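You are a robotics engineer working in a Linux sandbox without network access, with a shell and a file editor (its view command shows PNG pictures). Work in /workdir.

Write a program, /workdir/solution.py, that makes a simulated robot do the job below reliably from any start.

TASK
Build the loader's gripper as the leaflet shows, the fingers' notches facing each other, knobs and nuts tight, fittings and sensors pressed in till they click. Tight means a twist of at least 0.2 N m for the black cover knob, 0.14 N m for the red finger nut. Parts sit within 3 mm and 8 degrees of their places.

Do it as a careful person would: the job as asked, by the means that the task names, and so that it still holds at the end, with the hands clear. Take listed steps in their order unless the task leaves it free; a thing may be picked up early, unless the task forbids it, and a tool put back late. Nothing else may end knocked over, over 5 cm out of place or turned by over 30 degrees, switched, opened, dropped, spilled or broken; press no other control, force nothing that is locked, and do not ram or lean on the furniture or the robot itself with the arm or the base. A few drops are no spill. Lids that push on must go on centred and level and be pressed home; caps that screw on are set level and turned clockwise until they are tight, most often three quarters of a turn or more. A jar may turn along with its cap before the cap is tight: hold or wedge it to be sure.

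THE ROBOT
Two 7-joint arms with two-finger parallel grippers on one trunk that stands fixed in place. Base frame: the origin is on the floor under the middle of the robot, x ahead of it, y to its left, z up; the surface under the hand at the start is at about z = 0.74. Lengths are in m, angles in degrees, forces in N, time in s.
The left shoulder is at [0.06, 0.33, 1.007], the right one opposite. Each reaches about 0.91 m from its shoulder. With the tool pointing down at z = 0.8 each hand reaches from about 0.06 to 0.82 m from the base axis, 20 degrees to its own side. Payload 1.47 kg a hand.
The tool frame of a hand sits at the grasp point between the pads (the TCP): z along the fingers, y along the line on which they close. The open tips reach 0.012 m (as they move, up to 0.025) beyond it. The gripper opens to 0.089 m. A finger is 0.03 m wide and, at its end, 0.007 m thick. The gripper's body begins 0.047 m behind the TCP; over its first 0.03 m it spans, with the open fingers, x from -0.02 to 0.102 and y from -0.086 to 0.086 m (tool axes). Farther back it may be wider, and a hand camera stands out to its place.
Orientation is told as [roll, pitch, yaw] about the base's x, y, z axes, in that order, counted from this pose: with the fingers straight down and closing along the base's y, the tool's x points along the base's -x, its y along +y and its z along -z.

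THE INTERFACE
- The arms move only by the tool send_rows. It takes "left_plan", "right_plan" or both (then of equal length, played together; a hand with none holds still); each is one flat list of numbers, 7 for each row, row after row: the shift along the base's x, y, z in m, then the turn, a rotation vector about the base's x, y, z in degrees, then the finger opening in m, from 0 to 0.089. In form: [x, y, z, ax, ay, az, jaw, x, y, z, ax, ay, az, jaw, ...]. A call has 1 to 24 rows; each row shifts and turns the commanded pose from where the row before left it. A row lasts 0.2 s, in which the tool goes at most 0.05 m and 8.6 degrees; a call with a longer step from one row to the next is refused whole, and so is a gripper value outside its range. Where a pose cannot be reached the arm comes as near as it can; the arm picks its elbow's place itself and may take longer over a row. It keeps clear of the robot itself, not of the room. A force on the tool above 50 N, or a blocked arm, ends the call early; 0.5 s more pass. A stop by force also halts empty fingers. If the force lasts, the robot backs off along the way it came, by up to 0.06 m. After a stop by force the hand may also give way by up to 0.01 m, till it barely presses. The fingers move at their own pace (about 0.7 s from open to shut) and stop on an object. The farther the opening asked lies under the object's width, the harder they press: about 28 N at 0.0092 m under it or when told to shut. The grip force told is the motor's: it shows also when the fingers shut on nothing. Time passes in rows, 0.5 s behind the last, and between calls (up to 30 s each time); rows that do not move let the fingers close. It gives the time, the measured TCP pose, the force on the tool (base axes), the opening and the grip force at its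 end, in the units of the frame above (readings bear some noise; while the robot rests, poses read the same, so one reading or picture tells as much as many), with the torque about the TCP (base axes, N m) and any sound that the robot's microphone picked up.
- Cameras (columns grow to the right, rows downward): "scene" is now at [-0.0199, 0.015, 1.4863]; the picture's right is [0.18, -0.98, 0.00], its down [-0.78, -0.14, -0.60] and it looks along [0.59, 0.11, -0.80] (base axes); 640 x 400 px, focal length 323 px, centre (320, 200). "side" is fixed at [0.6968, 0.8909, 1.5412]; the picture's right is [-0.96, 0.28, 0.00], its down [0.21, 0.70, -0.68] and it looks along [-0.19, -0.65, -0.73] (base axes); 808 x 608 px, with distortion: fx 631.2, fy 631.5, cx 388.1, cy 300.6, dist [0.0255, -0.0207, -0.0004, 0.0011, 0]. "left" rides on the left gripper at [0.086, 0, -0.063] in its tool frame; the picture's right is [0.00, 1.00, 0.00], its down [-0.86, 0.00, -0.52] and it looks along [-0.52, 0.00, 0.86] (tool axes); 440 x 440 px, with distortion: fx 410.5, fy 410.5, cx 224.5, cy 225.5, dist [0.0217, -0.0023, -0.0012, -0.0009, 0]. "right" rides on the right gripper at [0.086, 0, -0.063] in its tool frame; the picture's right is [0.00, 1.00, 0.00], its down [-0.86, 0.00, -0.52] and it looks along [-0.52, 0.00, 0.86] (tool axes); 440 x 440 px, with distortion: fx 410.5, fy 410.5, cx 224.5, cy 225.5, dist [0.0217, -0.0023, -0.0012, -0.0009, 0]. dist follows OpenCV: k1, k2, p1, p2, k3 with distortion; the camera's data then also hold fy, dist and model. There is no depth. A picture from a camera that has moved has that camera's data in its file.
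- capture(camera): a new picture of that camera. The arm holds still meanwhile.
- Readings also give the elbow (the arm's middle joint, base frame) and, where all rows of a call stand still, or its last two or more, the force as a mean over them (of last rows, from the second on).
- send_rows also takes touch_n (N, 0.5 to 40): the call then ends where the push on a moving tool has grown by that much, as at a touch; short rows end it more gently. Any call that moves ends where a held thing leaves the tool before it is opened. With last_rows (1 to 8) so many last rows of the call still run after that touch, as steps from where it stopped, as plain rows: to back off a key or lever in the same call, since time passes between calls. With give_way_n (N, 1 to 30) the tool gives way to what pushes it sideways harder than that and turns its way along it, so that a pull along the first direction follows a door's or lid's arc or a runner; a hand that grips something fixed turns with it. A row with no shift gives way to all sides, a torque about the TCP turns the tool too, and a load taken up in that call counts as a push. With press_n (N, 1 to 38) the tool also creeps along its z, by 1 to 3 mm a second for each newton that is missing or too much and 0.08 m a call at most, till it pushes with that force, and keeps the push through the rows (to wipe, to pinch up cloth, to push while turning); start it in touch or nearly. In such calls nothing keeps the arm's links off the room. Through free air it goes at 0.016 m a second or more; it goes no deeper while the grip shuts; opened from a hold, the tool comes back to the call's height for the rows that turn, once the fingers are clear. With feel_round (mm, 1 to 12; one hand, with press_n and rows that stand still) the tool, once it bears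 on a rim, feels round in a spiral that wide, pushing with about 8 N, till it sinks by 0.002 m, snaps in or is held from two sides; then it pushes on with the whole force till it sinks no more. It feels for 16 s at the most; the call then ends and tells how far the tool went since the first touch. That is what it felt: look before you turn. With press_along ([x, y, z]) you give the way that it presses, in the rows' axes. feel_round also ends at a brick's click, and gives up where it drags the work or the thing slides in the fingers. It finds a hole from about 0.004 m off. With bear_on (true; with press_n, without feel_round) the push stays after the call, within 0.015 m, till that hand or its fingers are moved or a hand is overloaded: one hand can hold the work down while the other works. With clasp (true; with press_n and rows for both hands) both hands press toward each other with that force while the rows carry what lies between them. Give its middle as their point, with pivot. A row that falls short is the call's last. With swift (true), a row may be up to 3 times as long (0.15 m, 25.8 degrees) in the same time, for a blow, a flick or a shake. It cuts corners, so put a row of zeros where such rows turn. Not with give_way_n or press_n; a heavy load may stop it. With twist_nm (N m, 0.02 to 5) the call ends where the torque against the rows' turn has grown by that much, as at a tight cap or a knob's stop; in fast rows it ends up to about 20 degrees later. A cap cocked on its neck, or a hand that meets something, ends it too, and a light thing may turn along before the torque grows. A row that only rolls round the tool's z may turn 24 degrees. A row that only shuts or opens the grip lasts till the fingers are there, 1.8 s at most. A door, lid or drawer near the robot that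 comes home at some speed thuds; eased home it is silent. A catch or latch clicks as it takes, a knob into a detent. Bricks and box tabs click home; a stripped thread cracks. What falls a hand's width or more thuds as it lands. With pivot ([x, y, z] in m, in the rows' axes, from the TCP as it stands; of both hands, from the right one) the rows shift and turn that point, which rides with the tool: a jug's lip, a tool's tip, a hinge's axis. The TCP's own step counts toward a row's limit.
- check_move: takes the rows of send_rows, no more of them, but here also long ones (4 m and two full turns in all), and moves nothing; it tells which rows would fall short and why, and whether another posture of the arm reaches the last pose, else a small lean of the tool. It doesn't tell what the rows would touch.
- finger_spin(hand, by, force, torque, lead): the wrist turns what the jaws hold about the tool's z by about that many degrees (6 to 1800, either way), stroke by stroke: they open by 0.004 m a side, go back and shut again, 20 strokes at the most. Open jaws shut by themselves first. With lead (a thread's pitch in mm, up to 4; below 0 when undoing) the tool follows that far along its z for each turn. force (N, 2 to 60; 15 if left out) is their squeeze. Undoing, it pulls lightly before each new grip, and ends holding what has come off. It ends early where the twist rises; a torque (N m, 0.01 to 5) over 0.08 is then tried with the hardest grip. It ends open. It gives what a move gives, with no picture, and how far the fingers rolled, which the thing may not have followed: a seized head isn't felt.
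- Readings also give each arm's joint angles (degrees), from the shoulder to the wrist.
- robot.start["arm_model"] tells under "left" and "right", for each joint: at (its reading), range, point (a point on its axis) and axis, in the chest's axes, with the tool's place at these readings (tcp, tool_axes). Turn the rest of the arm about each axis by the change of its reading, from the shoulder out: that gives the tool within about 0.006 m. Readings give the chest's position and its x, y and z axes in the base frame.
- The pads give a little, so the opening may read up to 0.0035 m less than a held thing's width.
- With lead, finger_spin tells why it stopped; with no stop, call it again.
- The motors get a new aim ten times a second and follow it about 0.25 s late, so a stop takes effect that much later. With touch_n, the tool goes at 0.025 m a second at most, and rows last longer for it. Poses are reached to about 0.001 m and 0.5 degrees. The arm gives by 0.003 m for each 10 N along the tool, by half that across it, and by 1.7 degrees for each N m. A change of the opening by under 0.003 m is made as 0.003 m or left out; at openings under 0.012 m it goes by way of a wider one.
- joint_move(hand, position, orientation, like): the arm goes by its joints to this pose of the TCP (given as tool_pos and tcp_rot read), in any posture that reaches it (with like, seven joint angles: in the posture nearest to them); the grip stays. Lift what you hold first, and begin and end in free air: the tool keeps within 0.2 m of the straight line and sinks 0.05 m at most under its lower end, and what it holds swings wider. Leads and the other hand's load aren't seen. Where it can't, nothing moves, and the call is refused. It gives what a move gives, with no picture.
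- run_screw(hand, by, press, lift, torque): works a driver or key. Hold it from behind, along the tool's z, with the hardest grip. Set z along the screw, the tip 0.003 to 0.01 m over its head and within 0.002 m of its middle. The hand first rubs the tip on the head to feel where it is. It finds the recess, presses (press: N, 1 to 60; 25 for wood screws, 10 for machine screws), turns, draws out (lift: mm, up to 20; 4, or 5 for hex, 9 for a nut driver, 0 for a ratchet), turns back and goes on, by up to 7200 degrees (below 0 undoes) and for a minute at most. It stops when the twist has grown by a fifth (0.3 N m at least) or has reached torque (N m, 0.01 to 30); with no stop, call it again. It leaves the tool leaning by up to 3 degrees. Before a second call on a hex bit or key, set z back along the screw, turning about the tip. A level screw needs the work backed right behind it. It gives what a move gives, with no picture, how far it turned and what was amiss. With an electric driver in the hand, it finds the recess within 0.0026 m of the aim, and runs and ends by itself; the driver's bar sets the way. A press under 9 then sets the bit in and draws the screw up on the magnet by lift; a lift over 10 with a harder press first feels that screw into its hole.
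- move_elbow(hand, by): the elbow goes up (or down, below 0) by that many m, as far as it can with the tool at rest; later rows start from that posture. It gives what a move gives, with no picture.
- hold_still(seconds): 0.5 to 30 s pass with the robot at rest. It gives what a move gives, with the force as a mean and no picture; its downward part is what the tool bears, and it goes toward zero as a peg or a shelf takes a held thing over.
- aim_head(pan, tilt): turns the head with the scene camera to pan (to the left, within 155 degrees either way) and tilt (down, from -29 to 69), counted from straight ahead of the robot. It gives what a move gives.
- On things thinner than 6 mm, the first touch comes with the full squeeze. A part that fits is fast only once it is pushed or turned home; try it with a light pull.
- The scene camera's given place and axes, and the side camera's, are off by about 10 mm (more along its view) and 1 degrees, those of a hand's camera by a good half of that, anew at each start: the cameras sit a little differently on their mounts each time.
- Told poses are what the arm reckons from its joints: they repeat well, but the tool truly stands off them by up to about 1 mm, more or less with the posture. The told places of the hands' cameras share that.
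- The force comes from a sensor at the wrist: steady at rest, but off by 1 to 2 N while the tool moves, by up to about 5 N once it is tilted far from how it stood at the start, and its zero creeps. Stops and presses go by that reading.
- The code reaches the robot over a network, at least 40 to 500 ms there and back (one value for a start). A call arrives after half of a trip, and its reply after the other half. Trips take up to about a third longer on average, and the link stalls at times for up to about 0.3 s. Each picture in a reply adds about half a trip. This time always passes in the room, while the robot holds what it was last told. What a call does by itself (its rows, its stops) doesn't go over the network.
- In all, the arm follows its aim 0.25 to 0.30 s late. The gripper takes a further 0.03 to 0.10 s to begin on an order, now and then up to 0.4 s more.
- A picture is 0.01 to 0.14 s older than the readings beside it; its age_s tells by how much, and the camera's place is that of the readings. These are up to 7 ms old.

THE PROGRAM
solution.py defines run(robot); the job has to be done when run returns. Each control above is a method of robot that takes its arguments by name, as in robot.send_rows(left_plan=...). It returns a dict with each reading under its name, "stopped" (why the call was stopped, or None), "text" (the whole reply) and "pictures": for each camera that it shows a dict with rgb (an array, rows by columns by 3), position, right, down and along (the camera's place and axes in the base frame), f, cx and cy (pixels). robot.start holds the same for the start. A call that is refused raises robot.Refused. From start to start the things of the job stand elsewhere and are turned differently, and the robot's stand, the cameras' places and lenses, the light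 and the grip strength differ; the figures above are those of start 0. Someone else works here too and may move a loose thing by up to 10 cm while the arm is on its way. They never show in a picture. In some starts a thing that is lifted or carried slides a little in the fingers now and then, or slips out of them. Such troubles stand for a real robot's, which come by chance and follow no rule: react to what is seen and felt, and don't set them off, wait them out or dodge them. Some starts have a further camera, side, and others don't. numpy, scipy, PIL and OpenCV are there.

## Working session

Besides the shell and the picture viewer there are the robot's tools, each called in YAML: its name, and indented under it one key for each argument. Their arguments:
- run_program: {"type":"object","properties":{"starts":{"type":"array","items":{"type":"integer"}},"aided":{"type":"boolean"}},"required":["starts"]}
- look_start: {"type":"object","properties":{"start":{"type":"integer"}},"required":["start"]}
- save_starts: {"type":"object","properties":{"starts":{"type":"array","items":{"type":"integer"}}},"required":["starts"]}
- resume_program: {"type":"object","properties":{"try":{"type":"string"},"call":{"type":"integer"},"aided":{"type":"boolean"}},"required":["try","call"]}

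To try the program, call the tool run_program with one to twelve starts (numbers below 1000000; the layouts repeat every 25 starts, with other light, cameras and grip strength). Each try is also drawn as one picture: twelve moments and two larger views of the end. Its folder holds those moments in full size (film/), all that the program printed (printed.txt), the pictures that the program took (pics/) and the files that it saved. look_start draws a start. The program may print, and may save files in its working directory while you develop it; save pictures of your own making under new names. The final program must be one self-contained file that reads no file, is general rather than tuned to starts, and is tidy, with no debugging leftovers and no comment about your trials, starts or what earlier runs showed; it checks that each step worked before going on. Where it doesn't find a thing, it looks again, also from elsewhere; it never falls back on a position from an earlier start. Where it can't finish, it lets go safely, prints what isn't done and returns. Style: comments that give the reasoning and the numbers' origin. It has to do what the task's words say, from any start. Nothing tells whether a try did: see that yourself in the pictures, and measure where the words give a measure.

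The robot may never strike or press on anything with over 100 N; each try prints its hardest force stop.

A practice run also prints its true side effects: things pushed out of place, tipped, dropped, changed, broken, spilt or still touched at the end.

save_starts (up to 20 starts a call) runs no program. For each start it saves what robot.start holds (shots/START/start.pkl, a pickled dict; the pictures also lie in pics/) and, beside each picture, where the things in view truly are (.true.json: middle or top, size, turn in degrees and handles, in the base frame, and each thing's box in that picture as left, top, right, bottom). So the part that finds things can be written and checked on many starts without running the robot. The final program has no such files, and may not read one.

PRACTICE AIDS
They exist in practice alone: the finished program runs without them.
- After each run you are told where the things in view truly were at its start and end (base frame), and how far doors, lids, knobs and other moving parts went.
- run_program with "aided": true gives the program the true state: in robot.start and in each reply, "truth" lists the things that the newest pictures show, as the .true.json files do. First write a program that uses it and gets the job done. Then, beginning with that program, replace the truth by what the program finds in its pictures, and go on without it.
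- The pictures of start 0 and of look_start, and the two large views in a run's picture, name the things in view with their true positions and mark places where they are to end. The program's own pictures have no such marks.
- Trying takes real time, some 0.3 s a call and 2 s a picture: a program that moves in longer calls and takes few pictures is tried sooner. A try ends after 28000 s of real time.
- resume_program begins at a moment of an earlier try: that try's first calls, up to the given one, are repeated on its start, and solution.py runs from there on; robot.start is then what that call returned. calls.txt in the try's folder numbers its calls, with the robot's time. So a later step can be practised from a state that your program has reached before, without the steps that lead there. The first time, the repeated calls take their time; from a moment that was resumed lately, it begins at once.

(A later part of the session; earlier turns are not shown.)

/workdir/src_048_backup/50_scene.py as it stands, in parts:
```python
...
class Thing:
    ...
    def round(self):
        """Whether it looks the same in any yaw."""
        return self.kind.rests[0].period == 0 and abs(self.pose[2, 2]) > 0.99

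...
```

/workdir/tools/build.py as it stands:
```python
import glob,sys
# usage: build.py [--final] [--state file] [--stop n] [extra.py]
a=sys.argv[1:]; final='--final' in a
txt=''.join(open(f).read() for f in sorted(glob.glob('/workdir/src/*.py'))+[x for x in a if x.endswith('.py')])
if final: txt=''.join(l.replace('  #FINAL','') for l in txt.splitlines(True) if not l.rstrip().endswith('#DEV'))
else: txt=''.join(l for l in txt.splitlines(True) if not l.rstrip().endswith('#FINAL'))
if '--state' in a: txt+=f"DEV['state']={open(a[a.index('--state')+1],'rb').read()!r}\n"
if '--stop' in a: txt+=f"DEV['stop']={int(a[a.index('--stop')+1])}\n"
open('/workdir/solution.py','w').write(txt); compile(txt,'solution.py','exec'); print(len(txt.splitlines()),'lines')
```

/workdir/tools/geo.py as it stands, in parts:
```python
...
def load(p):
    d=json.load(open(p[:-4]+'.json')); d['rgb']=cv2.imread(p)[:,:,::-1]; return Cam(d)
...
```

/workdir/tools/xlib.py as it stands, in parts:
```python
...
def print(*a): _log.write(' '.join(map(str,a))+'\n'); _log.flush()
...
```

View /workdir/runs/048_start195/film.png

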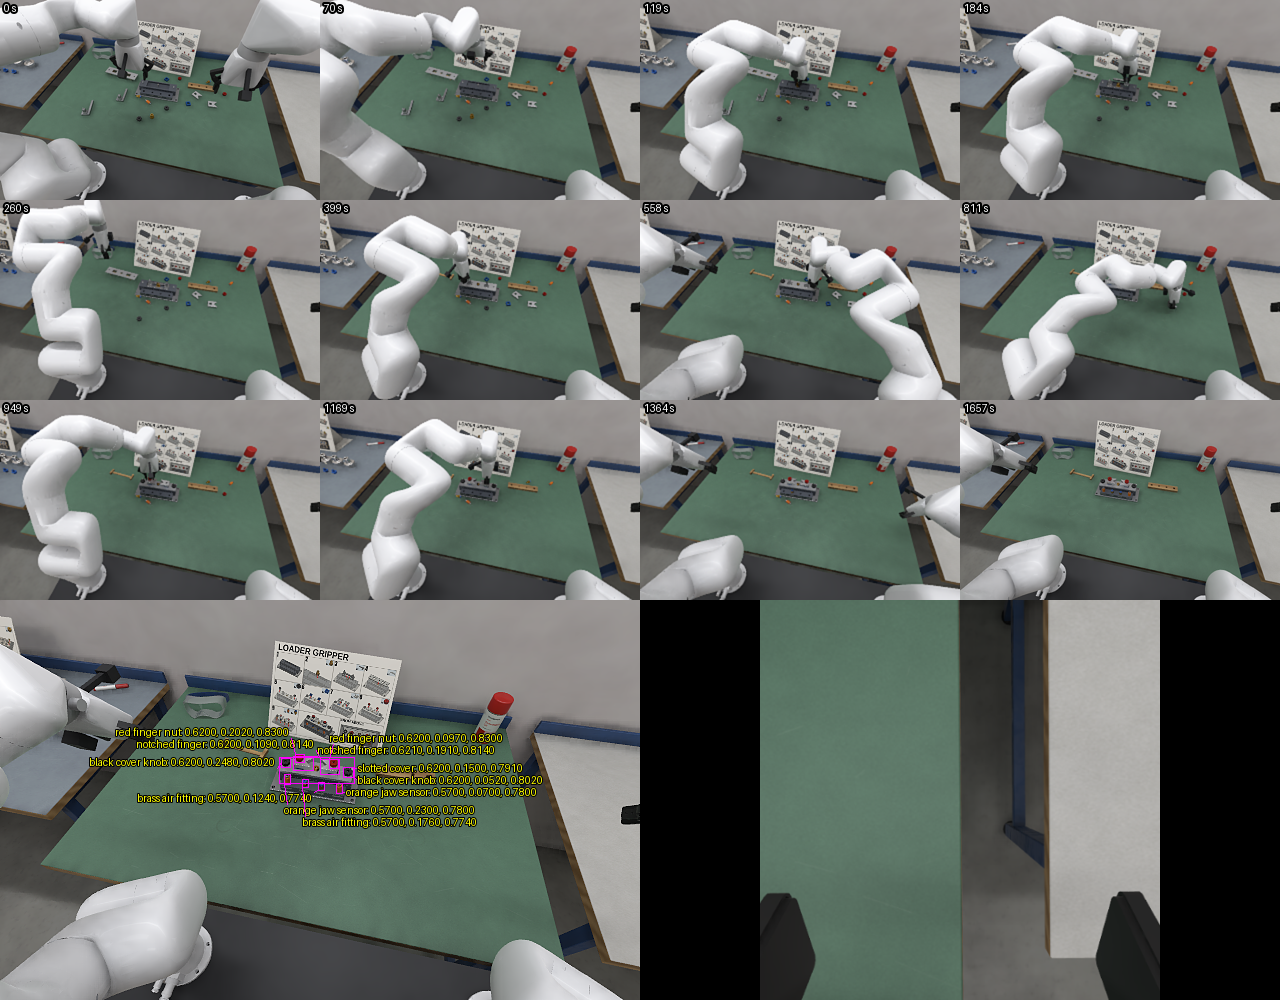

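```bash
cd /workdir && cmp solution.py backup_final_d.py && echo same
grep -ihE "crack|thud" runs/048_*/calls.txt | head; head -5 runs/048_start195/calls.txt
```

```text
same
1 3.0 s joint_move
2 5.8 s joint_move
3 5.9 s capture
4 6.9 s send_rows
5 9.7 s joint_move
```

run_program:
  starts: [197,198,199,200,201,202,203,204,205,206,207,208]

```text
start 197: the program ran to its end; ended at 1498 s after 982 calls; force stops 0; side effects: none; picture: runs/049_start197/film.png
truly, at the start (base frame, m): brass pinion middle [0.443, 0.075, 0.754], turned -89.0 degrees; slotted cover middle [0.717, 0.291, 0.757], turned -79.0 degrees; rack slide middle [0.439, 0.133, 0.767], turned 7.0 degrees; blue riser block middle [0.528, -0.174, 0.746], turned -95.0 degrees; notched finger middle [0.449, -0.211, 0.747], turned -100.0 degrees; rack slide middle [0.573, 0.302, 0.767], turned -7.0 degrees; blue riser block middle [0.748, 0.093, 0.746], turned 76.0 degrees; notched finger middle [0.868, -0.248, 0.747], turned 66.0 degrees; black cover knob middle [0.426, 0.222, 0.748], turned 67.0 degrees; red finger nut middle [0.579, -0.271, 0.748], turned 129.0 degrees; brass air fitting middle [0.772, -0.209, 0.748], turned 106.0 degrees; orange jaw sensor middle [0.486, 0.013, 0.748], turned -172.0 degrees; black cover knob middle [0.51, -0.049, 0.748], turned 11.0 degrees; red finger nut middle [0.445, -0.082, 0.748], turned 76.0 degrees; brass air fitting middle [0.506, -0.252, 0.748], turned -149.0 degrees; orange jaw sensor middle [0.574, -0.22, 0.748], turned 3.0 degrees
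truly, at the end (base frame, m): brass pinion middle [0.62, 0.0, 0.79], turned -101.0 degrees; slotted cover middle [0.62, 0.0, 0.791], turned -90.0 degrees; rack slide middle [0.62, -0.015, 0.803], turned -91.0 degrees; blue riser block middle [0.62, -0.052, 0.801], turned 0.0 degrees; notched finger middle [0.62, 0.041, 0.814], turned 89.0 degrees; rack slide middle [0.62, 0.016, 0.803], turned 89.0 degrees; blue riser block middle [0.621, 0.053, 0.801], turned -1.0 degrees; notched finger middle [0.62, -0.04, 0.814], turned -90.0 degrees; black cover knob middle [0.62, 0.098, 0.802], turned -9.0 degrees; red finger nut middle [0.62, -0.052, 0.83], turned 164.0 degrees; brass air fitting middle [0.57, -0.026, 0.774], turned 90.0 degrees; orange jaw sensor middle [0.57, -0.08, 0.78], turned 114.0 degrees; black cover knob middle [0.62, -0.098, 0.802], turned -9.0 degrees; red finger nut middle [0.62, 0.053, 0.83], turned 95.0 degrees; brass air fitting middle [0.57, 0.026, 0.774], turned 90.0 degrees; orange jaw sensor middle [0.57, 0.08, 0.78], turned 169.0 degrees
Trouble: the knob is no longer where it was seen
Trouble: the notched finger slipped out of the fingers
The gripper is built.

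start 198: the program ran to its end; ended at 1402 s after 868 calls; force stops 0; side effects: none; picture: runs/049_start198/film.png
truly, at the start (base frame, m): brass pinion middle [0.352, 0.16, 0.754], turned 65.0 degrees; slotted cover middle [0.669, 0.507, 0.757], turned -92.0 degrees; rack slide middle [0.456, 0.431, 0.767], turned -1.0 degrees; blue riser block middle [0.777, -0.269, 0.746], turned 110.0 degrees; notched finger middle [0.441, 0.114, 0.747], turned -49.0 degrees; rack slide middle [0.47, 0.532, 0.767], turned 173.0 degrees; blue riser block middle [0.635, -0.098, 0.746], turned -104.0 degrees; notched finger middle [0.45, -0.229, 0.747], turned 171.0 degrees; black cover knob middle [0.489, 0.307, 0.748], turned -115.0 degrees; red finger nut middle [0.449, 0.037, 0.748], turned 151.0 degrees; brass air fitting middle [0.507, 0.126, 0.748], turned 126.0 degrees; orange jaw sensor middle [0.582, -0.145, 0.748], turned -23.0 degrees; black cover knob middle [0.644, 0.333, 0.748], turned 3.0 degrees; red finger nut middle [0.295, -0.111, 0.748], turned 105.0 degrees; brass air fitting middle [0.588, -0.059, 0.748], turned -6.0 degrees; orange jaw sensor middle [0.86, -0.137, 0.748], turned 34.0 degrees
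truly, at the end (base frame, m): brass pinion middle [0.619, 0.15, 0.79], turned 80.0 degrees; slotted cover middle [0.62, 0.15, 0.791], turned 90.0 degrees; rack slide middle [0.62, 0.135, 0.803], turned -91.0 degrees; blue riser block middle [0.62, 0.098, 0.801], turned 179.0 degrees; notched finger middle [0.62, 0.191, 0.814], turned 90.0 degrees; rack slide middle [0.62, 0.166, 0.803], turned 90.0 degrees; blue riser block middle [0.62, 0.203, 0.801], turned 180.0 degrees; notched finger middle [0.62, 0.11, 0.814], turned -91.0 degrees; black cover knob middle [0.62, 0.248, 0.802], turned 168.0 degrees; red finger nut middle [0.62, 0.203, 0.83], turned 112.0 degrees; brass air fitting middle [0.57, 0.124, 0.774], turned 90.0 degrees; orange jaw sensor middle [0.57, 0.07, 0.78], turned -171.0 degrees; black cover knob middle [0.62, 0.052, 0.802], turned -112.0 degrees; red finger nut middle [0.62, 0.098, 0.83], turned -131.0 degrees; brass air fitting middle [0.57, 0.176, 0.774], turned 90.0 degrees; orange jaw sensor middle [0.57, 0.23, 0.78], turned -170.0 degrees
Trouble: the riser is no longer where it was seen
The gripper is built.

start 199: the program ran to its end; ended at 1733 s after 885 calls; force stops 0; side effects: none; picture: runs/049_start199/film.png
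truly, at the start (base frame, m): brass pinion middle [0.463, 0.125, 0.754], turned -27.0 degrees; slotted cover middle [0.69, 0.373, 0.757], turned -74.0 degrees; rack slide middle [0.661, 0.17, 0.767], turned -41.0 degrees; blue riser block middle [0.893, -0.332, 0.746], turned -138.0 degrees; notched finger middle [0.567, -0.231, 0.747], turned -160.0 degrees; rack slide middle [0.436, 0.224, 0.767], turned 135.0 degrees; blue riser block middle [0.789, -0.323, 0.746], turned -9.0 degrees; notched finger middle [0.426, 0.018, 0.747], turned 24.0 degrees; black cover knob middle [0.557, 0.32, 0.748], turned -71.0 degrees; red finger nut middle [0.428, -0.048, 0.748], turned 161.0 degrees; brass air fitting middle [0.616, -0.364, 0.748], turned 62.0 degrees; orange jaw sensor middle [0.492, -0.134, 0.748], turned 121.0 degrees; black cover knob middle [0.378, 0.335, 0.748], turned 154.0 degrees; red finger nut middle [0.701, -0.422, 0.748], turned 112.0 degrees; brass air fitting middle [0.527, -0.024, 0.748], turned -44.0 degrees; orange jaw sensor middle [0.564, -0.097, 0.751], turned -66.0 degrees
truly, at the end (base frame, m): brass pinion middle [0.62, 0.05, 0.79], turned -32.0 degrees; slotted cover middle [0.62, 0.05, 0.791], turned -90.0 degrees; rack slide middle [0.62, 0.035, 0.803], turned -91.0 degrees; blue riser block middle [0.621, 0.104, 0.801], turned 179.0 degrees; notched finger middle [0.62, 0.01, 0.814], turned -91.0 degrees; rack slide middle [0.62, 0.067, 0.803], turned 89.0 degrees; blue riser block middle [0.62, -0.002, 0.801], turned 90.0 degrees; notched finger middle [0.621, 0.092, 0.814], turned 89.0 degrees; black cover knob middle [0.62, -0.048, 0.802], turned -141.0 degrees; red finger nut middle [0.62, 0.104, 0.83], turned -170.0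 degrees; brass air fitting middle [0.57, 0.024, 0.774], turned 89.0 degrees; orange jaw sensor middle [0.57, 0.13, 0.78], turned 163.0 degrees; black cover knob middle [0.62, 0.148, 0.802], turned 85.0 degrees; red finger nut middle [0.62, -0.002, 0.83], turned -169.0 degrees; brass air fitting middle [0.57, 0.076, 0.774], turned 90.0 degrees; orange jaw sensor middle [0.57, -0.03, 0.78], turned 157.0 degrees
Trouble: the riser is no longer where it was seen
Trouble: the riser slipped out of the fingers
The gripper is built.

start 200: the program ran to its end; ended at 1420 s after 915 calls; force stops 0; side effects: none; picture: runs/049_start200/film.png
truly, at the start (base frame, m): brass pinion middle [0.397, 0.164, 0.754], turned -151.0 degrees; slotted cover middle [0.666, 0.477, 0.757], turned -81.0 degrees; rack slide middle [0.421, 0.56, 0.767], turned 14.0 degrees; blue riser block middle [0.708, 0.131, 0.746], turned 164.0 degrees; notched finger middle [0.432, 0.309, 0.747], turned 8.0 degrees; rack slide middle [0.553, 0.594, 0.767], turned -180.0 degrees; blue riser block middle [0.842, -0.211, 0.746], turned -115.0 degrees; notched finger middle [0.551, -0.307, 0.747], turned -112.0 degrees; black cover knob middle [0.413, 0.458, 0.748], turned -86.0 degrees; red finger nut middle [0.365, -0.057, 0.748], turned 44.0 degrees; brass air fitting middle [0.695, 0.313, 0.748], turned 27.0 degrees; orange jaw sensor middle [0.467, 0.174, 0.748], turned 57.0 degrees; black cover knob middle [0.383, 0.226, 0.748], turned -36.0 degrees; red finger nut middle [0.547, -0.16, 0.748], turned 23.0 degrees; brass air fitting middle [0.757, 0.083, 0.748], turned -164.0 degrees; orange jaw sensor middle [0.592, -0.047, 0.748], turned -92.0 degrees
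truly, at the end (base frame, m): brass pinion middle [0.62, 0.15, 0.79], turned -137.0 degrees; slotted cover middle [0.62, 0.15, 0.791], turned 90.0 degrees; rack slide middle [0.62, 0.134, 0.803], turned -91.0 degrees; blue riser block middle [0.62, 0.203, 0.801], turned 180.0 degrees; notched finger middle [0.621, 0.191, 0.814], turned 90.0 degrees; rack slide middle [0.62, 0.166, 0.803], turned 89.0 degrees; blue riser block middle [0.62, 0.097, 0.801], turned -90.0 degrees; notched finger middle [0.62, 0.109, 0.814], turned -90.0 degrees; black cover knob middle [0.62, 0.248, 0.802], turned 173.0 degrees; red finger nut middle [0.62, 0.203, 0.83], turned 74.0 degrees; brass air fitting middle [0.57, 0.176, 0.774], turned 89.0 degrees; orange jaw sensor middle [0.57, 0.23, 0.78], turned -169.0 degrees; black cover knob middle [0.62, 0.052, 0.802], turned -99.0 degrees; red finger nut middle [0.62, 0.097, 0.83], turned 41.0 degrees; brass air fitting middle [0.57, 0.124, 0.774], turned 90.0 degrees; orange jaw sensor middle [0.57, 0.07, 0.78], turned 123.0 degrees
Trouble: the rack is no longer where it was seen
The gripper is built.

start 201: the program ran to its end; ended at 1439 s after 926 calls; force stops 0; side effects: none; picture: runs/049_start201/film.png
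truly, at the start (base frame, m): brass pinion middle [0.691, -0.054, 0.754], turned 49.0 degrees; slotted cover middle [0.705, 0.227, 0.757], turned -81.0 degrees; rack slide middle [0.435, 0.022, 0.767], turned 13.0 degrees; blue riser block middle [0.776, -0.085, 0.746], turned 70.0 degrees; notched finger middle [0.767, -0.144, 0.747], turned 21.0 degrees; rack slide middle [0.532, 0.254, 0.767], turned -54.0 degrees; blue riser block middle [0.498, -0.064, 0.746], turned 48.0 degrees; notched finger middle [0.564, -0.327, 0.747], turned -159.0 degrees; black cover knob middle [0.391, 0.14, 0.748], turned -133.0 degrees; red finger nut middle [0.442, -0.119, 0.748], turned 84.0 degrees; brass air fitting middle [0.541, -0.244, 0.748], turned -142.0 degrees; orange jaw sensor middle [0.447, -0.292, 0.748], turned 55.0 degrees; black cover knob middle [0.692, 0.07, 0.748], turned 96.0 degrees; red finger nut middle [0.699, -0.118, 0.748], turned 154.0 degrees; brass air fitting middle [0.638, -0.306, 0.748], turned 31.0 degrees; orange jaw sensor middle [0.494, -0.12, 0.748], turned 162.0 degrees
truly, at the end (base frame, m): brass pinion middle [0.62, -0.05, 0.79], turned 50.0 degrees; slotted cover middle [0.62, -0.049, 0.791], turned -90.0 degrees; rack slide middle [0.62, -0.065, 0.803], turned -91.0 degrees; blue riser block middle [0.62, -0.102, 0.801], turned 0.0 degrees; notched finger middle [0.621, -0.01, 0.814], turned 90.0 degrees; rack slide middle [0.62, -0.035, 0.803], turned 89.0 degrees; blue riser block middle [0.621, 0.002, 0.801], turned 0.0 degrees; notched finger middle [0.62, -0.09, 0.814], turned -90.0 degrees; black cover knob middle [0.62, 0.048, 0.802], turned -175.0 degrees; red finger nut middle [0.62, -0.102, 0.83], turned 126.0 degrees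; brass air fitting middle [0.57, -0.024, 0.774], turned 90.0 degrees; orange jaw sensor middle [0.57, 0.03, 0.78], turned 169.0 degrees; black cover knob middle [0.62, -0.148, 0.802], turned 54.0 degrees; red finger nut middle [0.62, 0.002, 0.83], turned 177.0 degrees; brass air fitting middle [0.57, -0.076, 0.774], turned 82.0 degrees; orange jaw sensor middle [0.57, -0.13, 0.78], turned -156.0 degrees
The gripper is built.

start 202: the program ran to its end; ended at 1805 s after 1004 calls; force stops 0; side effects: none; picture: runs/049_start202/film.png
truly, at the start (base frame, m): brass pinion middle [0.744, -0.091, 0.754], turned -17.0 degrees; slotted cover middle [0.681, 0.398, 0.757], turned -95.0 degrees; rack slide middle [0.556, 0.344, 0.767], turned -32.0 degrees; blue riser block middle [0.492, 0.019, 0.746], turned -76.0 degrees; notched finger middle [0.596, -0.309, 0.747], turned -138.0 degrees; rack slide middle [0.731, 0.146, 0.767], turned -85.0 degrees; blue riser block middle [0.448, -0.158, 0.746], turned 146.0 degrees; notched finger middle [0.4, 0.052, 0.747], turned -116.0 degrees; black cover knob middle [0.454, 0.432, 0.748], turned 1.0 degrees; red finger nut middle [0.765, -0.148, 0.748], turned -65.0 degrees; brass air fitting middle [0.4, -0.263, 0.748], turned -71.0 degrees; orange jaw sensor middle [0.513, -0.158, 0.748], turned -171.0 degrees; black cover knob middle [0.462, 0.486, 0.748], turned -122.0 degrees; red finger nut middle [0.685, -0.041, 0.748], turned 180.0 degrees; brass air fitting middle [0.829, -0.364, 0.748], turned -2.0 degrees; orange jaw sensor middle [0.503, -0.276, 0.748], turned 112.0 degrees
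truly, at the end (base frame, m): brass pinion middle [0.62, 0.05, 0.79], turned 0.0 degrees; slotted cover middle [0.62, 0.05, 0.791], turned 90.0 degrees; rack slide middle [0.62, 0.066, 0.803], turned 90.0 degrees; blue riser block middle [0.621, 0.104, 0.801], turned 90.0 degrees; notched finger middle [0.62, 0.009, 0.814], turned -90.0 degrees; rack slide middle [0.62, 0.034, 0.803], turned -90.0 degrees; blue riser block middle [0.62, -0.004, 0.801], turned 90.0 degrees; notched finger middle [0.621, 0.092, 0.814], turned 90.0 degrees; black cover knob middle [0.62, -0.048, 0.802], turned -100.0 degrees; red finger nut middle [0.62, -0.003, 0.83], turned -63.0 degrees; brass air fitting middle [0.57, 0.076, 0.774], turned 89.0 degrees; orange jaw sensor middle [0.57, 0.13, 0.78], turned 170.0 degrees; black cover knob middle [0.62, 0.148, 0.802], turned 128.0 degrees; red finger nut middle [0.62, 0.103, 0.83], turned -114.0 degrees; brass air fitting middle [0.57, 0.024, 0.774], turned 89.0 degrees; orange jaw sensor middle [0.57, -0.03, 0.78], turned 169.0 degrees
Trouble: the left riser does not go in
Trouble: the left arm fell short
The gripper is built.

start 203: the program ran to its end; ended at 1394 s after 902 calls; force stops 0; side effects: none; picture: runs/049_start203/film.png
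truly, at the start (base frame, m): brass pinion middle [0.492, -0.02, 0.754], turned 11.0 degrees; slotted cover middle [0.74, 0.264, 0.757], turned -94.0 degrees; rack slide middle [0.401, -0.031, 0.767], turned -10.0 degrees; blue riser block middle [0.757, 0.029, 0.746], turned -42.0 degrees; notched finger middle [0.528, -0.458, 0.747], turned 134.0 degrees; rack slide middle [0.457, 0.239, 0.767], turned -6.0 degrees; blue riser block middle [0.413, -0.2, 0.746], turned 6.0 degrees; notched finger middle [0.622, -0.44, 0.747], turned 143.0 degrees; black cover knob middle [0.834, 0.248, 0.748], turned -24.0 degrees; red finger nut middle [0.414, -0.328, 0.748], turned -130.0 degrees; brass air fitting middle [0.906, -0.322, 0.748], turned -132.0 degrees; orange jaw sensor middle [0.868, -0.437, 0.748], turned 12.0 degrees; black cover knob middle [0.544, 0.17, 0.748], turned 17.0 degrees; red finger nut middle [0.424, -0.135, 0.748], turned 16.0 degrees; brass air fitting middle [0.664, -0.248, 0.748], turned -125.0 degrees; orange jaw sensor middle [0.572, -0.309, 0.748], turned -95.0 degrees
truly, at the end (base frame, m): brass pinion middle [0.67, -0.05, 0.79], turned 35.0 degrees; slotted cover middle [0.67, -0.05, 0.791], turned -90.0 degrees; rack slide middle [0.67, -0.065, 0.803], turned -90.0 degrees; blue riser block middle [0.67, 0.003, 0.801], turned -90.0 degrees; notched finger middle [0.67, -0.09, 0.814], turned -90.0 degrees; rack slide middle [0.67, -0.034, 0.803], turned 89.0 degrees; blue riser block middle [0.67, -0.102, 0.801], turned 90.0 degrees; notched finger middle [0.67, -0.009, 0.814], turned 90.0 degrees; black cover knob middle [0.67, -0.148, 0.802], turned -85.0 degrees; red finger nut middle [0.67, -0.102, 0.83], turned -49.0 degrees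; brass air fitting middle [0.62, -0.076, 0.774], turned 90.0 degrees; orange jaw sensor middle [0.62, -0.13, 0.78], turned 170.0 degrees; black cover knob middle [0.67, 0.048, 0.802], turned -52.0 degrees; red finger nut middle [0.67, 0.003, 0.83], turned 68.0 degrees; brass air fitting middle [0.62, -0.024, 0.774], turned 91.0 degrees; orange jaw sensor middle [0.62, 0.03, 0.78], turned -130.0 degrees
Trouble: the pinion is no longer where it was seen
The gripper is built.

start 204: the program ran to its end; ended at 1709 s after 1120 calls; force stops 0; side effects: none; picture: runs/049_start204/film.png
truly, at the start (base frame, m): brass pinion middle [0.828, -0.074, 0.754], turned 10.0 degrees; slotted cover middle [0.769, 0.291, 0.757], turned -70.0 degrees; rack slide middle [0.475, 0.125, 0.767], turned -4.0 degrees; blue riser block middle [0.695, -0.374, 0.746], turned -53.0 degrees; notched finger middle [0.582, 0.182, 0.747], turned -19.0 degrees; rack slide middle [0.626, 0.336, 0.767], turned -31.0 degrees; blue riser block middle [0.61, -0.338, 0.746], turned 23.0 degrees; notched finger middle [0.501, -0.005, 0.747], turned -25.0 degrees; black cover knob middle [0.459, 0.214, 0.748], turned -54.0 degrees; red finger nut middle [0.627, -0.257, 0.748], turned 91.0 degrees; brass air fitting middle [0.85, -0.288, 0.748], turned -56.0 degrees; orange jaw sensor middle [0.902, -0.367, 0.748], turned 47.0 degrees; black cover knob middle [0.539, 0.306, 0.748], turned -81.0 degrees; red finger nut middle [0.826, -0.457, 0.748], turned 77.0 degrees; brass air fitting middle [0.608, -0.192, 0.748], turned 117.0 degrees; orange jaw sensor middle [0.691, -0.17, 0.748], turned -146.0 degrees
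truly, at the end (base frame, m): brass pinion middle [0.67, 0.0, 0.79], turned 26.0 degrees; slotted cover middle [0.67, 0.0, 0.791], turned -90.0 degrees; rack slide middle [0.67, -0.016, 0.803], turned -90.0 degrees; blue riser block middle [0.67, -0.053, 0.801], turned 0.0 degrees; notched finger middle [0.67, 0.042, 0.814], turned 90.0 degrees; rack slide middle [0.67, 0.017, 0.803], turned 90.0 degrees; blue riser block middle [0.67, 0.054, 0.801], turned 90.0 degrees; notched finger middle [0.67, -0.041, 0.814], turned -90.0 degrees; black cover knob middle [0.67, -0.098, 0.802], turned -84.0 degrees; red finger nut middle [0.67, 0.054, 0.83], turned 178.0 degrees; brass air fitting middle [0.62, -0.026, 0.774], turned 90.0 degrees; orange jaw sensor middle [0.62, -0.08, 0.78], turned 163.0 degrees; black cover knob middle [0.67, 0.098, 0.802], turned -148.0 degrees; red finger nut middle [0.67, -0.053, 0.83], turned 127.0 degrees; brass air fitting middle [0.62, 0.026, 0.774], turned 90.0 degrees; orange jaw sensor middle [0.62, 0.08, 0.78], turned 155.0 degrees
Trouble: the cover slipped out of the fingers
Trouble: the nut slipped out of the fingers
The gripper is built.

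start 205: the program ran to its end; ended at 1398 s after 871 calls; force stops 0; side effects: none; picture: runs/049_start205/film.png
truly, at the start (base frame, m): brass pinion middle [0.517, -0.069, 0.754], turned -94.0 degrees; slotted cover middle [0.717, 0.233, 0.757], turned -88.0 degrees; rack slide middle [0.391, -0.025, 0.767], turned 19.0 degrees; blue riser block middle [0.49, -0.115, 0.746], turned 122.0 degrees; notched finger middle [0.411, -0.146, 0.747], turned -65.0 degrees; rack slide middle [0.847, 0.218, 0.767], turned -95.0 degrees; blue riser block middle [0.624, -0.239, 0.746], turned -88.0 degrees; notched finger middle [0.429, -0.253, 0.747], turned 119.0 degrees; black cover knob middle [0.62, 0.31, 0.748], turned 129.0 degrees; red finger nut middle [0.71, -0.154, 0.748], turned -58.0 degrees; brass air fitting middle [0.41, -0.418, 0.748], turned -80.0 degrees; orange jaw sensor middle [0.733, -0.459, 0.748], turned -27.0 degrees; black cover knob middle [0.73, 0.043, 0.748], turned -11.0 degrees; red finger nut middle [0.492, -0.235, 0.748], turned 49.0 degrees; brass air fitting middle [0.741, -0.025, 0.748], turned -66.0 degrees; orange jaw sensor middle [0.583, -0.322, 0.748], turned 28.0 degrees
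truly, at the end (base frame, m): brass pinion middle [0.62, -0.05, 0.79], turned -94.0 degrees; slotted cover middle [0.62, -0.05, 0.791], turned -90.0 degrees; rack slide middle [0.62, -0.034, 0.803], turned 90.0 degrees; blue riser block middle [0.62, 0.003, 0.801], turned 180.0 degrees; notched finger middle [0.62, -0.009, 0.814], turned 90.0 degrees; rack slide middle [0.62, -0.065, 0.803], turned -90.0 degrees; blue riser block middle [0.62, -0.102, 0.801], turned -90.0 degrees; notched finger middle [0.62, -0.09, 0.814], turned -90.0 degrees; black cover knob middle [0.62, 0.048, 0.802], turned 82.0 degrees; red finger nut middle [0.62, 0.003, 0.83], turned 22.0 degrees; brass air fitting middle [0.57, -0.076, 0.774], turned 90.0 degrees; orange jaw sensor middle [0.57, -0.13, 0.78], turned 171.0 degrees; black cover knob middle [0.62, -0.148, 0.802], turned -35.0 degrees; red finger nut middle [0.62, -0.102, 0.83], turned 52.0 degrees; brass air fitting middle [0.57, -0.024, 0.774], turned 90.0 degrees; orange jaw sensor middle [0.57, 0.03, 0.78], turned 169.0 degrees
The gripper is built.

start 206: the program ran to its end; ended at 1572 s after 930 calls; force stops 0; side effects: none; picture: runs/049_start206/film.png
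truly, at the start (base frame, m): brass pinion middle [0.735, 0.012, 0.754], turned -10.0 degrees; slotted cover middle [0.712, 0.391, 0.757], turned -95.0 degrees; rack slide middle [0.449, 0.171, 0.767], turned 12.0 degrees; blue riser block middle [0.714, 0.155, 0.746], turned -70.0 degrees; notched finger middle [0.555, -0.166, 0.747], turned 154.0 degrees; rack slide middle [0.542, 0.347, 0.767], turned -84.0 degrees; blue riser block middle [0.615, -0.293, 0.746], turned -73.0 degrees; notched finger middle [0.723, -0.378, 0.747], turned -125.0 degrees; black cover knob middle [0.491, 0.505, 0.748], turned 136.0 degrees; red finger nut middle [0.541, -0.262, 0.748], turned 60.0 degrees; brass air fitting middle [0.827, -0.111, 0.748], turned -145.0 degrees; orange jaw sensor middle [0.502, 0.014, 0.748], turned -162.0 degrees; black cover knob middle [0.434, 0.357, 0.748], turned 117.0 degrees; red finger nut middle [0.42, -0.026, 0.748], turned 128.0 degrees; brass air fitting middle [0.398, -0.31, 0.748], turned 6.0 degrees; orange jaw sensor middle [0.562, -0.322, 0.748], turned -82.0 degrees
truly, at the end (base frame, m): brass pinion middle [0.62, 0.05, 0.79], turned -9.0 degrees; slotted cover middle [0.62, 0.05, 0.791], turned 90.0 degrees; rack slide middle [0.62, 0.035, 0.803], turned -91.0 degrees; blue riser block middle [0.62, 0.104, 0.801], turned -179.0 degrees; notched finger middle [0.62, 0.01, 0.814], turned -89.0 degrees; rack slide middle [0.62, 0.067, 0.803], turned 90.0 degrees; blue riser block middle [0.62, -0.002, 0.801], turned 0.0 degrees; notched finger middle [0.62, 0.092, 0.814], turned 91.0 degrees; black cover knob middle [0.62, 0.148, 0.802], turned 35.0 degrees; red finger nut middle [0.62, -0.002, 0.83], turned 100.0 degrees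; brass air fitting middle [0.57, 0.024, 0.774], turned 90.0 degrees; orange jaw sensor middle [0.57, 0.13, 0.78], turned 178.0 degrees; black cover knob middle [0.62, -0.048, 0.802], turned 40.0 degrees; red finger nut middle [0.62, 0.104, 0.83], turned 167.0 degrees; brass air fitting middle [0.57, 0.076, 0.774], turned 90.0 degrees; orange jaw sensor middle [0.57, -0.03, 0.78], turned 169.0 degrees
Trouble: the rack is no longer where it was seen
The gripper is built.

start 207: the program ran to its end; ended at 1583 s after 892 calls; force stops 0; side effects: none; picture: runs/049_start207/film.png
truly, at the start (base frame, m): brass pinion middle [0.562, 0.212, 0.754], turned -166.0 degrees; slotted cover middle [0.705, 0.249, 0.757], turned -106.0 degrees; rack slide middle [0.725, 0.068, 0.767], turned -161.0 degrees; blue riser block middle [0.796, -0.325, 0.746], turned -149.0 degrees; notched finger middle [0.49, -0.027, 0.747], turned -134.0 degrees; rack slide middle [0.477, 0.184, 0.767], turned 71.0 degrees; blue riser block middle [0.475, -0.493, 0.746], turned -174.0 degrees; notched finger middle [0.548, -0.305, 0.747], turned -5.0 degrees; black cover knob middle [0.589, 0.355, 0.748], turned -19.0 degrees; red finger nut middle [0.756, -0.128, 0.748], turned 78.0 degrees; brass air fitting middle [0.622, -0.26, 0.748], turned 155.0 degrees; orange jaw sensor middle [0.718, -0.037, 0.748], turned -155.0 degrees; black cover knob middle [0.409, 0.286, 0.748], turned 92.0 degrees; red finger nut middle [0.72, -0.19, 0.748], turned -170.0 degrees; brass air fitting middle [0.478, -0.092, 0.748], turned 21.0 degrees; orange jaw sensor middle [0.37, -0.255, 0.748], turned 144.0 degrees
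truly, at the end (base frame, m): brass pinion middle [0.62, -0.05, 0.79], turned 178.0 degrees; slotted cover middle [0.62, -0.05, 0.791], turned 90.0 degrees; rack slide middle [0.62, -0.066, 0.803], turned -91.0 degrees; blue riser block middle [0.62, 0.004, 0.801], turned 179.0 degrees; notched finger middle [0.62, -0.008, 0.814], turned 89.0 degrees; rack slide middle [0.62, -0.033, 0.803], turned 90.0 degrees; blue riser block middle [0.62, -0.103, 0.801], turned -90.0 degrees; notched finger middle [0.62, -0.091, 0.814], turned -90.0 degrees; black cover knob middle [0.62, 0.048, 0.802], turned -95.0 degrees; red finger nut middle [0.62, -0.103, 0.83], turned 55.0 degrees; brass air fitting middle [0.57, -0.076, 0.774], turned 90.0 degrees; orange jaw sensor middle [0.57, -0.13, 0.78], turned -179.0 degrees; black cover knob middle [0.62, -0.148, 0.802], turned 55.0 degrees; red finger nut middle [0.62, 0.004, 0.83], turned -107.0 degrees; brass air fitting middle [0.57, -0.024, 0.774], turned 90.0 degrees; orange jaw sensor middle [0.57, 0.03, 0.78], turned 169.0 degrees
Trouble: the notched finger is no longer where it was seen
The gripper is built.

start 208: the program ran to its end; ended at 1422 s after 872 calls; force stops 0; side effects: none; picture: runs/049_start208/film.png
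truly, at the start (base frame, m): brass pinion middle [0.534, 0.092, 0.754], turned 7.0 degrees; slotted cover middle [0.749, 0.217, 0.757], turned -102.0 degrees; rack slide middle [0.741, -0.003, 0.767], turned -59.0 degrees; blue riser block middle [0.526, -0.019, 0.746], turned -92.0 degrees; notched finger middle [0.46, -0.095, 0.747], turned 61.0 degrees; rack slide middle [0.45, 0.109, 0.767], turned 39.0 degrees; blue riser block middle [0.491, -0.584, 0.746], turned 34.0 degrees; notched finger middle [0.707, -0.121, 0.747], turned -132.0 degrees; black cover knob middle [0.519, 0.216, 0.748], turned 176.0 degrees; red finger nut middle [0.427, -0.433, 0.748], turned 21.0 degrees; brass air fitting middle [0.448, -0.299, 0.748], turned -138.0 degrees; orange jaw sensor middle [0.501, -0.19, 0.748], turned 34.0 degrees; black cover knob middle [0.427, 0.263, 0.748], turned -62.0 degrees; red finger nut middle [0.625, -0.309, 0.748], turned -76.0 degrees; brass air fitting middle [0.801, -0.352, 0.748], turned -53.0 degrees; orange jaw sensor middle [0.641, -0.449, 0.748], turned 36.0 degrees
truly, at the end (base frame, m): brass pinion middle [0.62, -0.1, 0.79], turned -23.0 degrees; slotted cover middle [0.62, -0.1, 0.791], turned 90.0 degrees; rack slide middle [0.62, -0.116, 0.803], turned -91.0 degrees; blue riser block middle [0.62, -0.047, 0.801], turned -1.0 degrees; notched finger middle [0.62, -0.058, 0.814], turned 90.0 degrees; rack slide middle [0.62, -0.083, 0.803], turned 90.0 degrees; blue riser block middle [0.62, -0.153, 0.801], turned 180.0 degrees; notched finger middle [0.62, -0.141, 0.814], turned -90.0 degrees; black cover knob middle [0.62, -0.198, 0.802], turned 142.0 degrees; red finger nut middle [0.62, -0.153, 0.83], turned 55.0 degrees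; brass air fitting middle [0.57, -0.074, 0.774], turned 90.0 degrees; orange jaw sensor middle [0.57, -0.02, 0.78], turned 170.0 degrees; black cover knob middle [0.62, -0.002, 0.802], turned -143.0 degrees; red finger nut middle [0.62, -0.046, 0.83], turned -45.0 degrees; brass air fitting middle [0.57, -0.126, 0.774], turned 90.0 degrees; orange jaw sensor middle [0.57, -0.18, 0.78], turned 151.0 degrees
The gripper is built.
```

```bash
cd /workdir && ls runs/049_start202/pics/*.png | sed 's/.*\///' | tr '\n' ' ' | cut -c1-2200; echo; python3 - <<'E'
import glob,json,os,numpy as np
for p in sorted(glob.glob('/workdir/runs/049_start202/pics/*.json'),key=lambda p:int(os.path.basename(p).split('_')[0])):
    n=int(os.path.basename(p).split('_')[0])
    if 310<n<470:
        d=json.load(open(p)); print(os.path.basename(p)[:-5],np.round(d['position'],3),np.round(d['along'],2))
E
```

```text
000_left.png 000_right.png 000_scene.png 000_side.png 004_left.png 007_left.png 010_left.png 012_left.png 015_left.png 018_left.png 020_right.png 024_right.png 026_right.png 029_right.png 031_right.png 034_right.png 037_right.png 039_right.png 042_right.png 046_left.png 048_left.png 051_left.png 066_right.png 072_right.png 077_right.png 081_right.png 084_right.png 089_right.png 1000_right.png 1003_right.png 1007_right.png 101_left.png 1020_right.png 1026_right.png 1029_right.png 1033_right.png 1042_right.png 1045_right.png 1049_right.png 105_left.png 1060_right.png 110_left.png 115_left.png 118_left.png 123_left.png 129_left.png 133_left.png 138_left.png 147_left.png 150_left.png 155_left.png 159_left.png 165_left.png 169_left.png 179_left.png 182_left.png 187_left.png 192_left.png 198_left.png 202_left.png 210_left.png 213_left.png 269_left.png 274_left.png 278_left.png 282_left.png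 292_left.png 295_left.png 352_left.png 356_left.png 360_left.png 365_left.png 371_left.png 374_left.png 379_left.png 382_left.png 388_left.png 391_left.png 396_left.png 399_left.png 404_left.png 407_left.png 413_left.png 416_left.png 446_right.png 449_right.png 451_right.png 464_left.png 468_left.png 472_left.png 481_left.png 485_left.png 491_left.png 495_left.png 499_left.png 503_left.png 510_left.png 513_left.png 518_left.png 523_left.png 527_left.png 531_left.png 542_left.png 545_left.png 550_left.png 561_right.png 566_right.png 571_right.png 579_right.png 582_right.png 586_right.png 590_right.png 596_right.png 624_left.png 629_left.png 634_left.png 641_left.png 644_left.png 695_left.png 699_left.png 701_left.png 712_right.png 717_right.png 745_left.png 750_left.png 754_left.png 759_left.png 762_left.png 812_left.png 816_left.png 818_left.png 823_left.png 846_right.png 850_right.png 865_right.png 869_right.png 873_right.png 881_right.png 884_right.png 888_right.png 902_right.png 909_right.png 914_right.png 937_right.png 945_right.png 949_right.png 957_right.png 960_right.png 964_right.png 977_right.png 982_right.png 986_right.png 990_right.png 

352_left [ 0.693 -0.092  0.934] [-0.44  0.26 -0.86]
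356_left [0.493 0.018 0.959] [-0.  0. -1.]
360_left [ 0.513 -0.065  0.86 ] [-0.12  0.5  -0.86]
365_left [ 0.513 -0.066  0.83 ] [-0.13  0.5  -0.86]
371_left [0.622 0.016 0.944] [-0.01  0.52 -0.85]
374_left [0.622 0.015 0.914] [-0.01  0.52 -0.85]
379_left [0.621 0.016 0.944] [-0.01  0.52 -0.85]
382_left [0.622 0.015 0.914] [-0.01  0.52 -0.85]
388_left [0.621 0.014 0.944] [-0.    0.52 -0.86]
391_left [0.621 0.016 0.915] [-0.    0.52 -0.86]
396_left [0.621 0.017 0.943] [ 0.    0.52 -0.86]
399_left [0.62  0.013 0.913] [ 0.    0.52 -0.86]
404_left [0.62  0.014 0.943] [ 0.    0.52 -0.86]
407_left [0.623 0.015 0.914] [-0.01  0.52 -0.86]
413_left [0.623 0.015 0.944] [-0.    0.52 -0.86]
416_left [0.619 0.016 0.914] [-0.    0.52 -0.86]
446_right [0.492 0.018 0.94 ] [-0. -0. -1.]
449_right [0.563 0.09  0.912] [-0.36 -0.36 -0.86]
451_right [ 0.492 -0.082  0.912] [ 0.    0.51 -0.86]
464_left [0.494 0.018 0.96 ] [-0.  0. -1.]
468_left [ 0.515 -0.066  0.86 ] [-0.13  0.5  -0.86]
```

```bash
cd /workdir && python3 - <<'E'
import cv2,glob,numpy as np
ims=[]
for n in (365,371,374,379,382,391,399,416,449):
    im=cv2.imread(glob.glob(f'runs/049_start202/pics/{n:03d}_*.png')[0]); cv2.putText(im,str(n),(4,16),0,.6,(0,255,255),1); ims.append(im)
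cv2.imwrite('v/a.png',np.vstack([np.hstack(ims[i:i+3]) for i in (0,3,6)]))
E
sed -n 345,425p runs/049_start202/calls.txt | awk '{printf "%s:%s:%s ",$1,$2,$4}'
```

```text
345:664.5:send_rows 346:665.1:capture 347:668.4:send_rows 348:670.9:send_rows 349:673.4:send_rows 350:674.9:send_rows 351:675.2:capture 352:677.2:send_rows 353:678.9:send_rows 354:679.2:capture 355:682.1:send_rows 356:685.0:send_rows 357:687.8:send_rows 358:689.3:send_rows 359:689.6:capture 360:691.6:send_rows 361:693.3:send_rows 362:693.7:capture 363:696.7:send_rows 364:699.2:send_rows 365:701.9:send_rows 366:703.4:send_rows 367:703.7:capture 368:705.6:send_rows 369:707.3:send_rows 370:707.6:capture 371:710.7:send_rows 372:713.4:send_rows 373:716.1:send_rows 374:717.8:send_rows 375:719.1:joint_move 376:720.3:joint_move 377:721.7:joint_move 378:722.9:joint_move 379:724.0:joint_move 380:725.1:send_rows 381:729.1:send_rows 382:730.4:send_rows 383:731.8:send_rows 384:733.3:send_rows 385:734.4:joint_move 386:736.3:joint_move 387:738.0:send_rows 388:739.8:joint_move 389:741.3:joint_move 390:742.9:joint_move 391:744.3:joint_move 392:745.4:joint_move 393:747.0:joint_move 394:748.4:joint_move 395:749.9:joint_move 396:751.2:joint_move 397:753.4:joint_move 398:754.6:joint_move 399:754.9:capture 400:757.3:joint_move 401:758.6:joint_move 402:759.0:capture 403:763.1:joint_move 404:763.5:capture 405:774.1:joint_move 406:775.9:joint_move 407:777.5:joint_move 408:779.0:joint_move 409:780.3:joint_move 410:781.7:joint_move 411:783.0:joint_move 412:784.5:joint_move 413:785.7:joint_move 414:787.9:joint_move 415:789.9:joint_move 416:790.2:capture 417:793.4:send_rows 418:795.1:joint_move 419:796.6:joint_move 420:797.0:capture 421:798.5:send_rows 422:800.8:send_rows 423:802.2:send_rows 424:802.6:capture 425:804.2:send_rows 
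```

View /workdir/v/a.png

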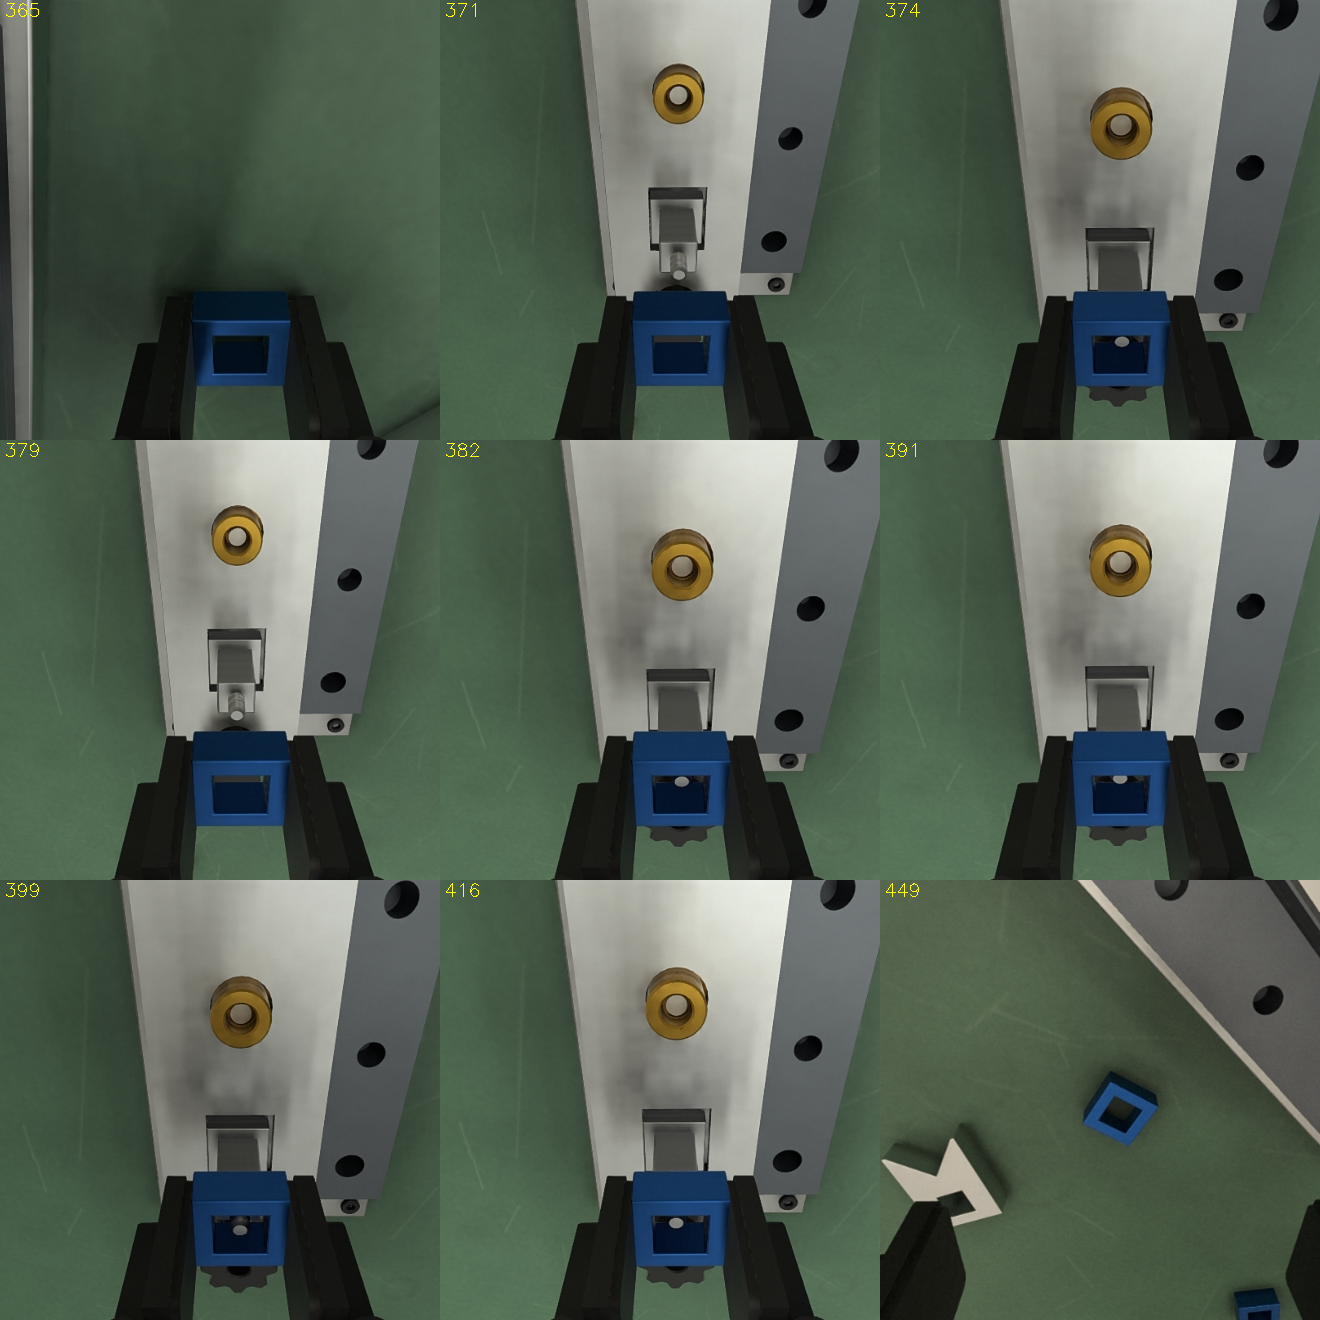

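```bash
cd /workdir
python3 tools/build.py
```

```text
2666 lines
```

run_program:
  starts: [202]

```text
start 202: the program ran to its end; ended at 1705 s after 937 calls; force stops 0; side effects: none; picture: runs/050_start202/film.png
truly, at the start (base frame, m): brass pinion middle [0.744, -0.091, 0.754], turned -17.0 degrees; slotted cover middle [0.681, 0.398, 0.757], turned -95.0 degrees; rack slide middle [0.556, 0.344, 0.767], turned -32.0 degrees; blue riser block middle [0.492, 0.019, 0.746], turned -76.0 degrees; notched finger middle [0.596, -0.309, 0.747], turned -138.0 degrees; rack slide middle [0.731, 0.146, 0.767], turned -85.0 degrees; blue riser block middle [0.448, -0.158, 0.746], turned 146.0 degrees; notched finger middle [0.4, 0.052, 0.747], turned -116.0 degrees; black cover knob middle [0.454, 0.432, 0.748], turned 1.0 degrees; red finger nut middle [0.765, -0.148, 0.748], turned -65.0 degrees; brass air fitting middle [0.4, -0.263, 0.748], turned -71.0 degrees; orange jaw sensor middle [0.513, -0.158, 0.748], turned -171.0 degrees; black cover knob middle [0.462, 0.486, 0.748], turned -122.0 degrees; red finger nut middle [0.685, -0.041, 0.748], turned 180.0 degrees; brass air fitting middle [0.829, -0.364, 0.748], turned -2.0 degrees; orange jaw sensor middle [0.503, -0.276, 0.748], turned 112.0 degrees
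truly, at the end (base frame, m): brass pinion middle [0.62, 0.05, 0.79], turned -1.0 degrees; slotted cover middle [0.62, 0.05, 0.791], turned 90.0 degrees; rack slide middle [0.62, 0.067, 0.803], turned 90.0 degrees; blue riser block middle [0.621, 0.104, 0.801], turned -90.0 degrees; notched finger middle [0.62, 0.01, 0.814], turned -91.0 degrees; rack slide middle [0.62, 0.035, 0.803], turned -91.0 degrees; blue riser block middle [0.619, -0.002, 0.801], turned 90.0 degrees; notched finger middle [0.621, 0.092, 0.814], turned 90.0 degrees; black cover knob middle [0.62, -0.048, 0.802], turned -100.0 degrees; red finger nut middle [0.62, -0.002, 0.83], turned -63.0 degrees; brass air fitting middle [0.57, 0.076, 0.774], turned 89.0 degrees; orange jaw sensor middle [0.57, 0.13, 0.78], turned 171.0 degrees; black cover knob middle [0.62, 0.148, 0.802], turned 126.0 degrees; red finger nut middle [0.62, 0.104, 0.83], turned -116.0 degrees; brass air fitting middle [0.57, 0.024, 0.774], turned 90.0 degrees; orange jaw sensor middle [0.57, -0.03, 0.78], turned 170.0 degrees
Trouble: the left arm fell short
The gripper is built.
```

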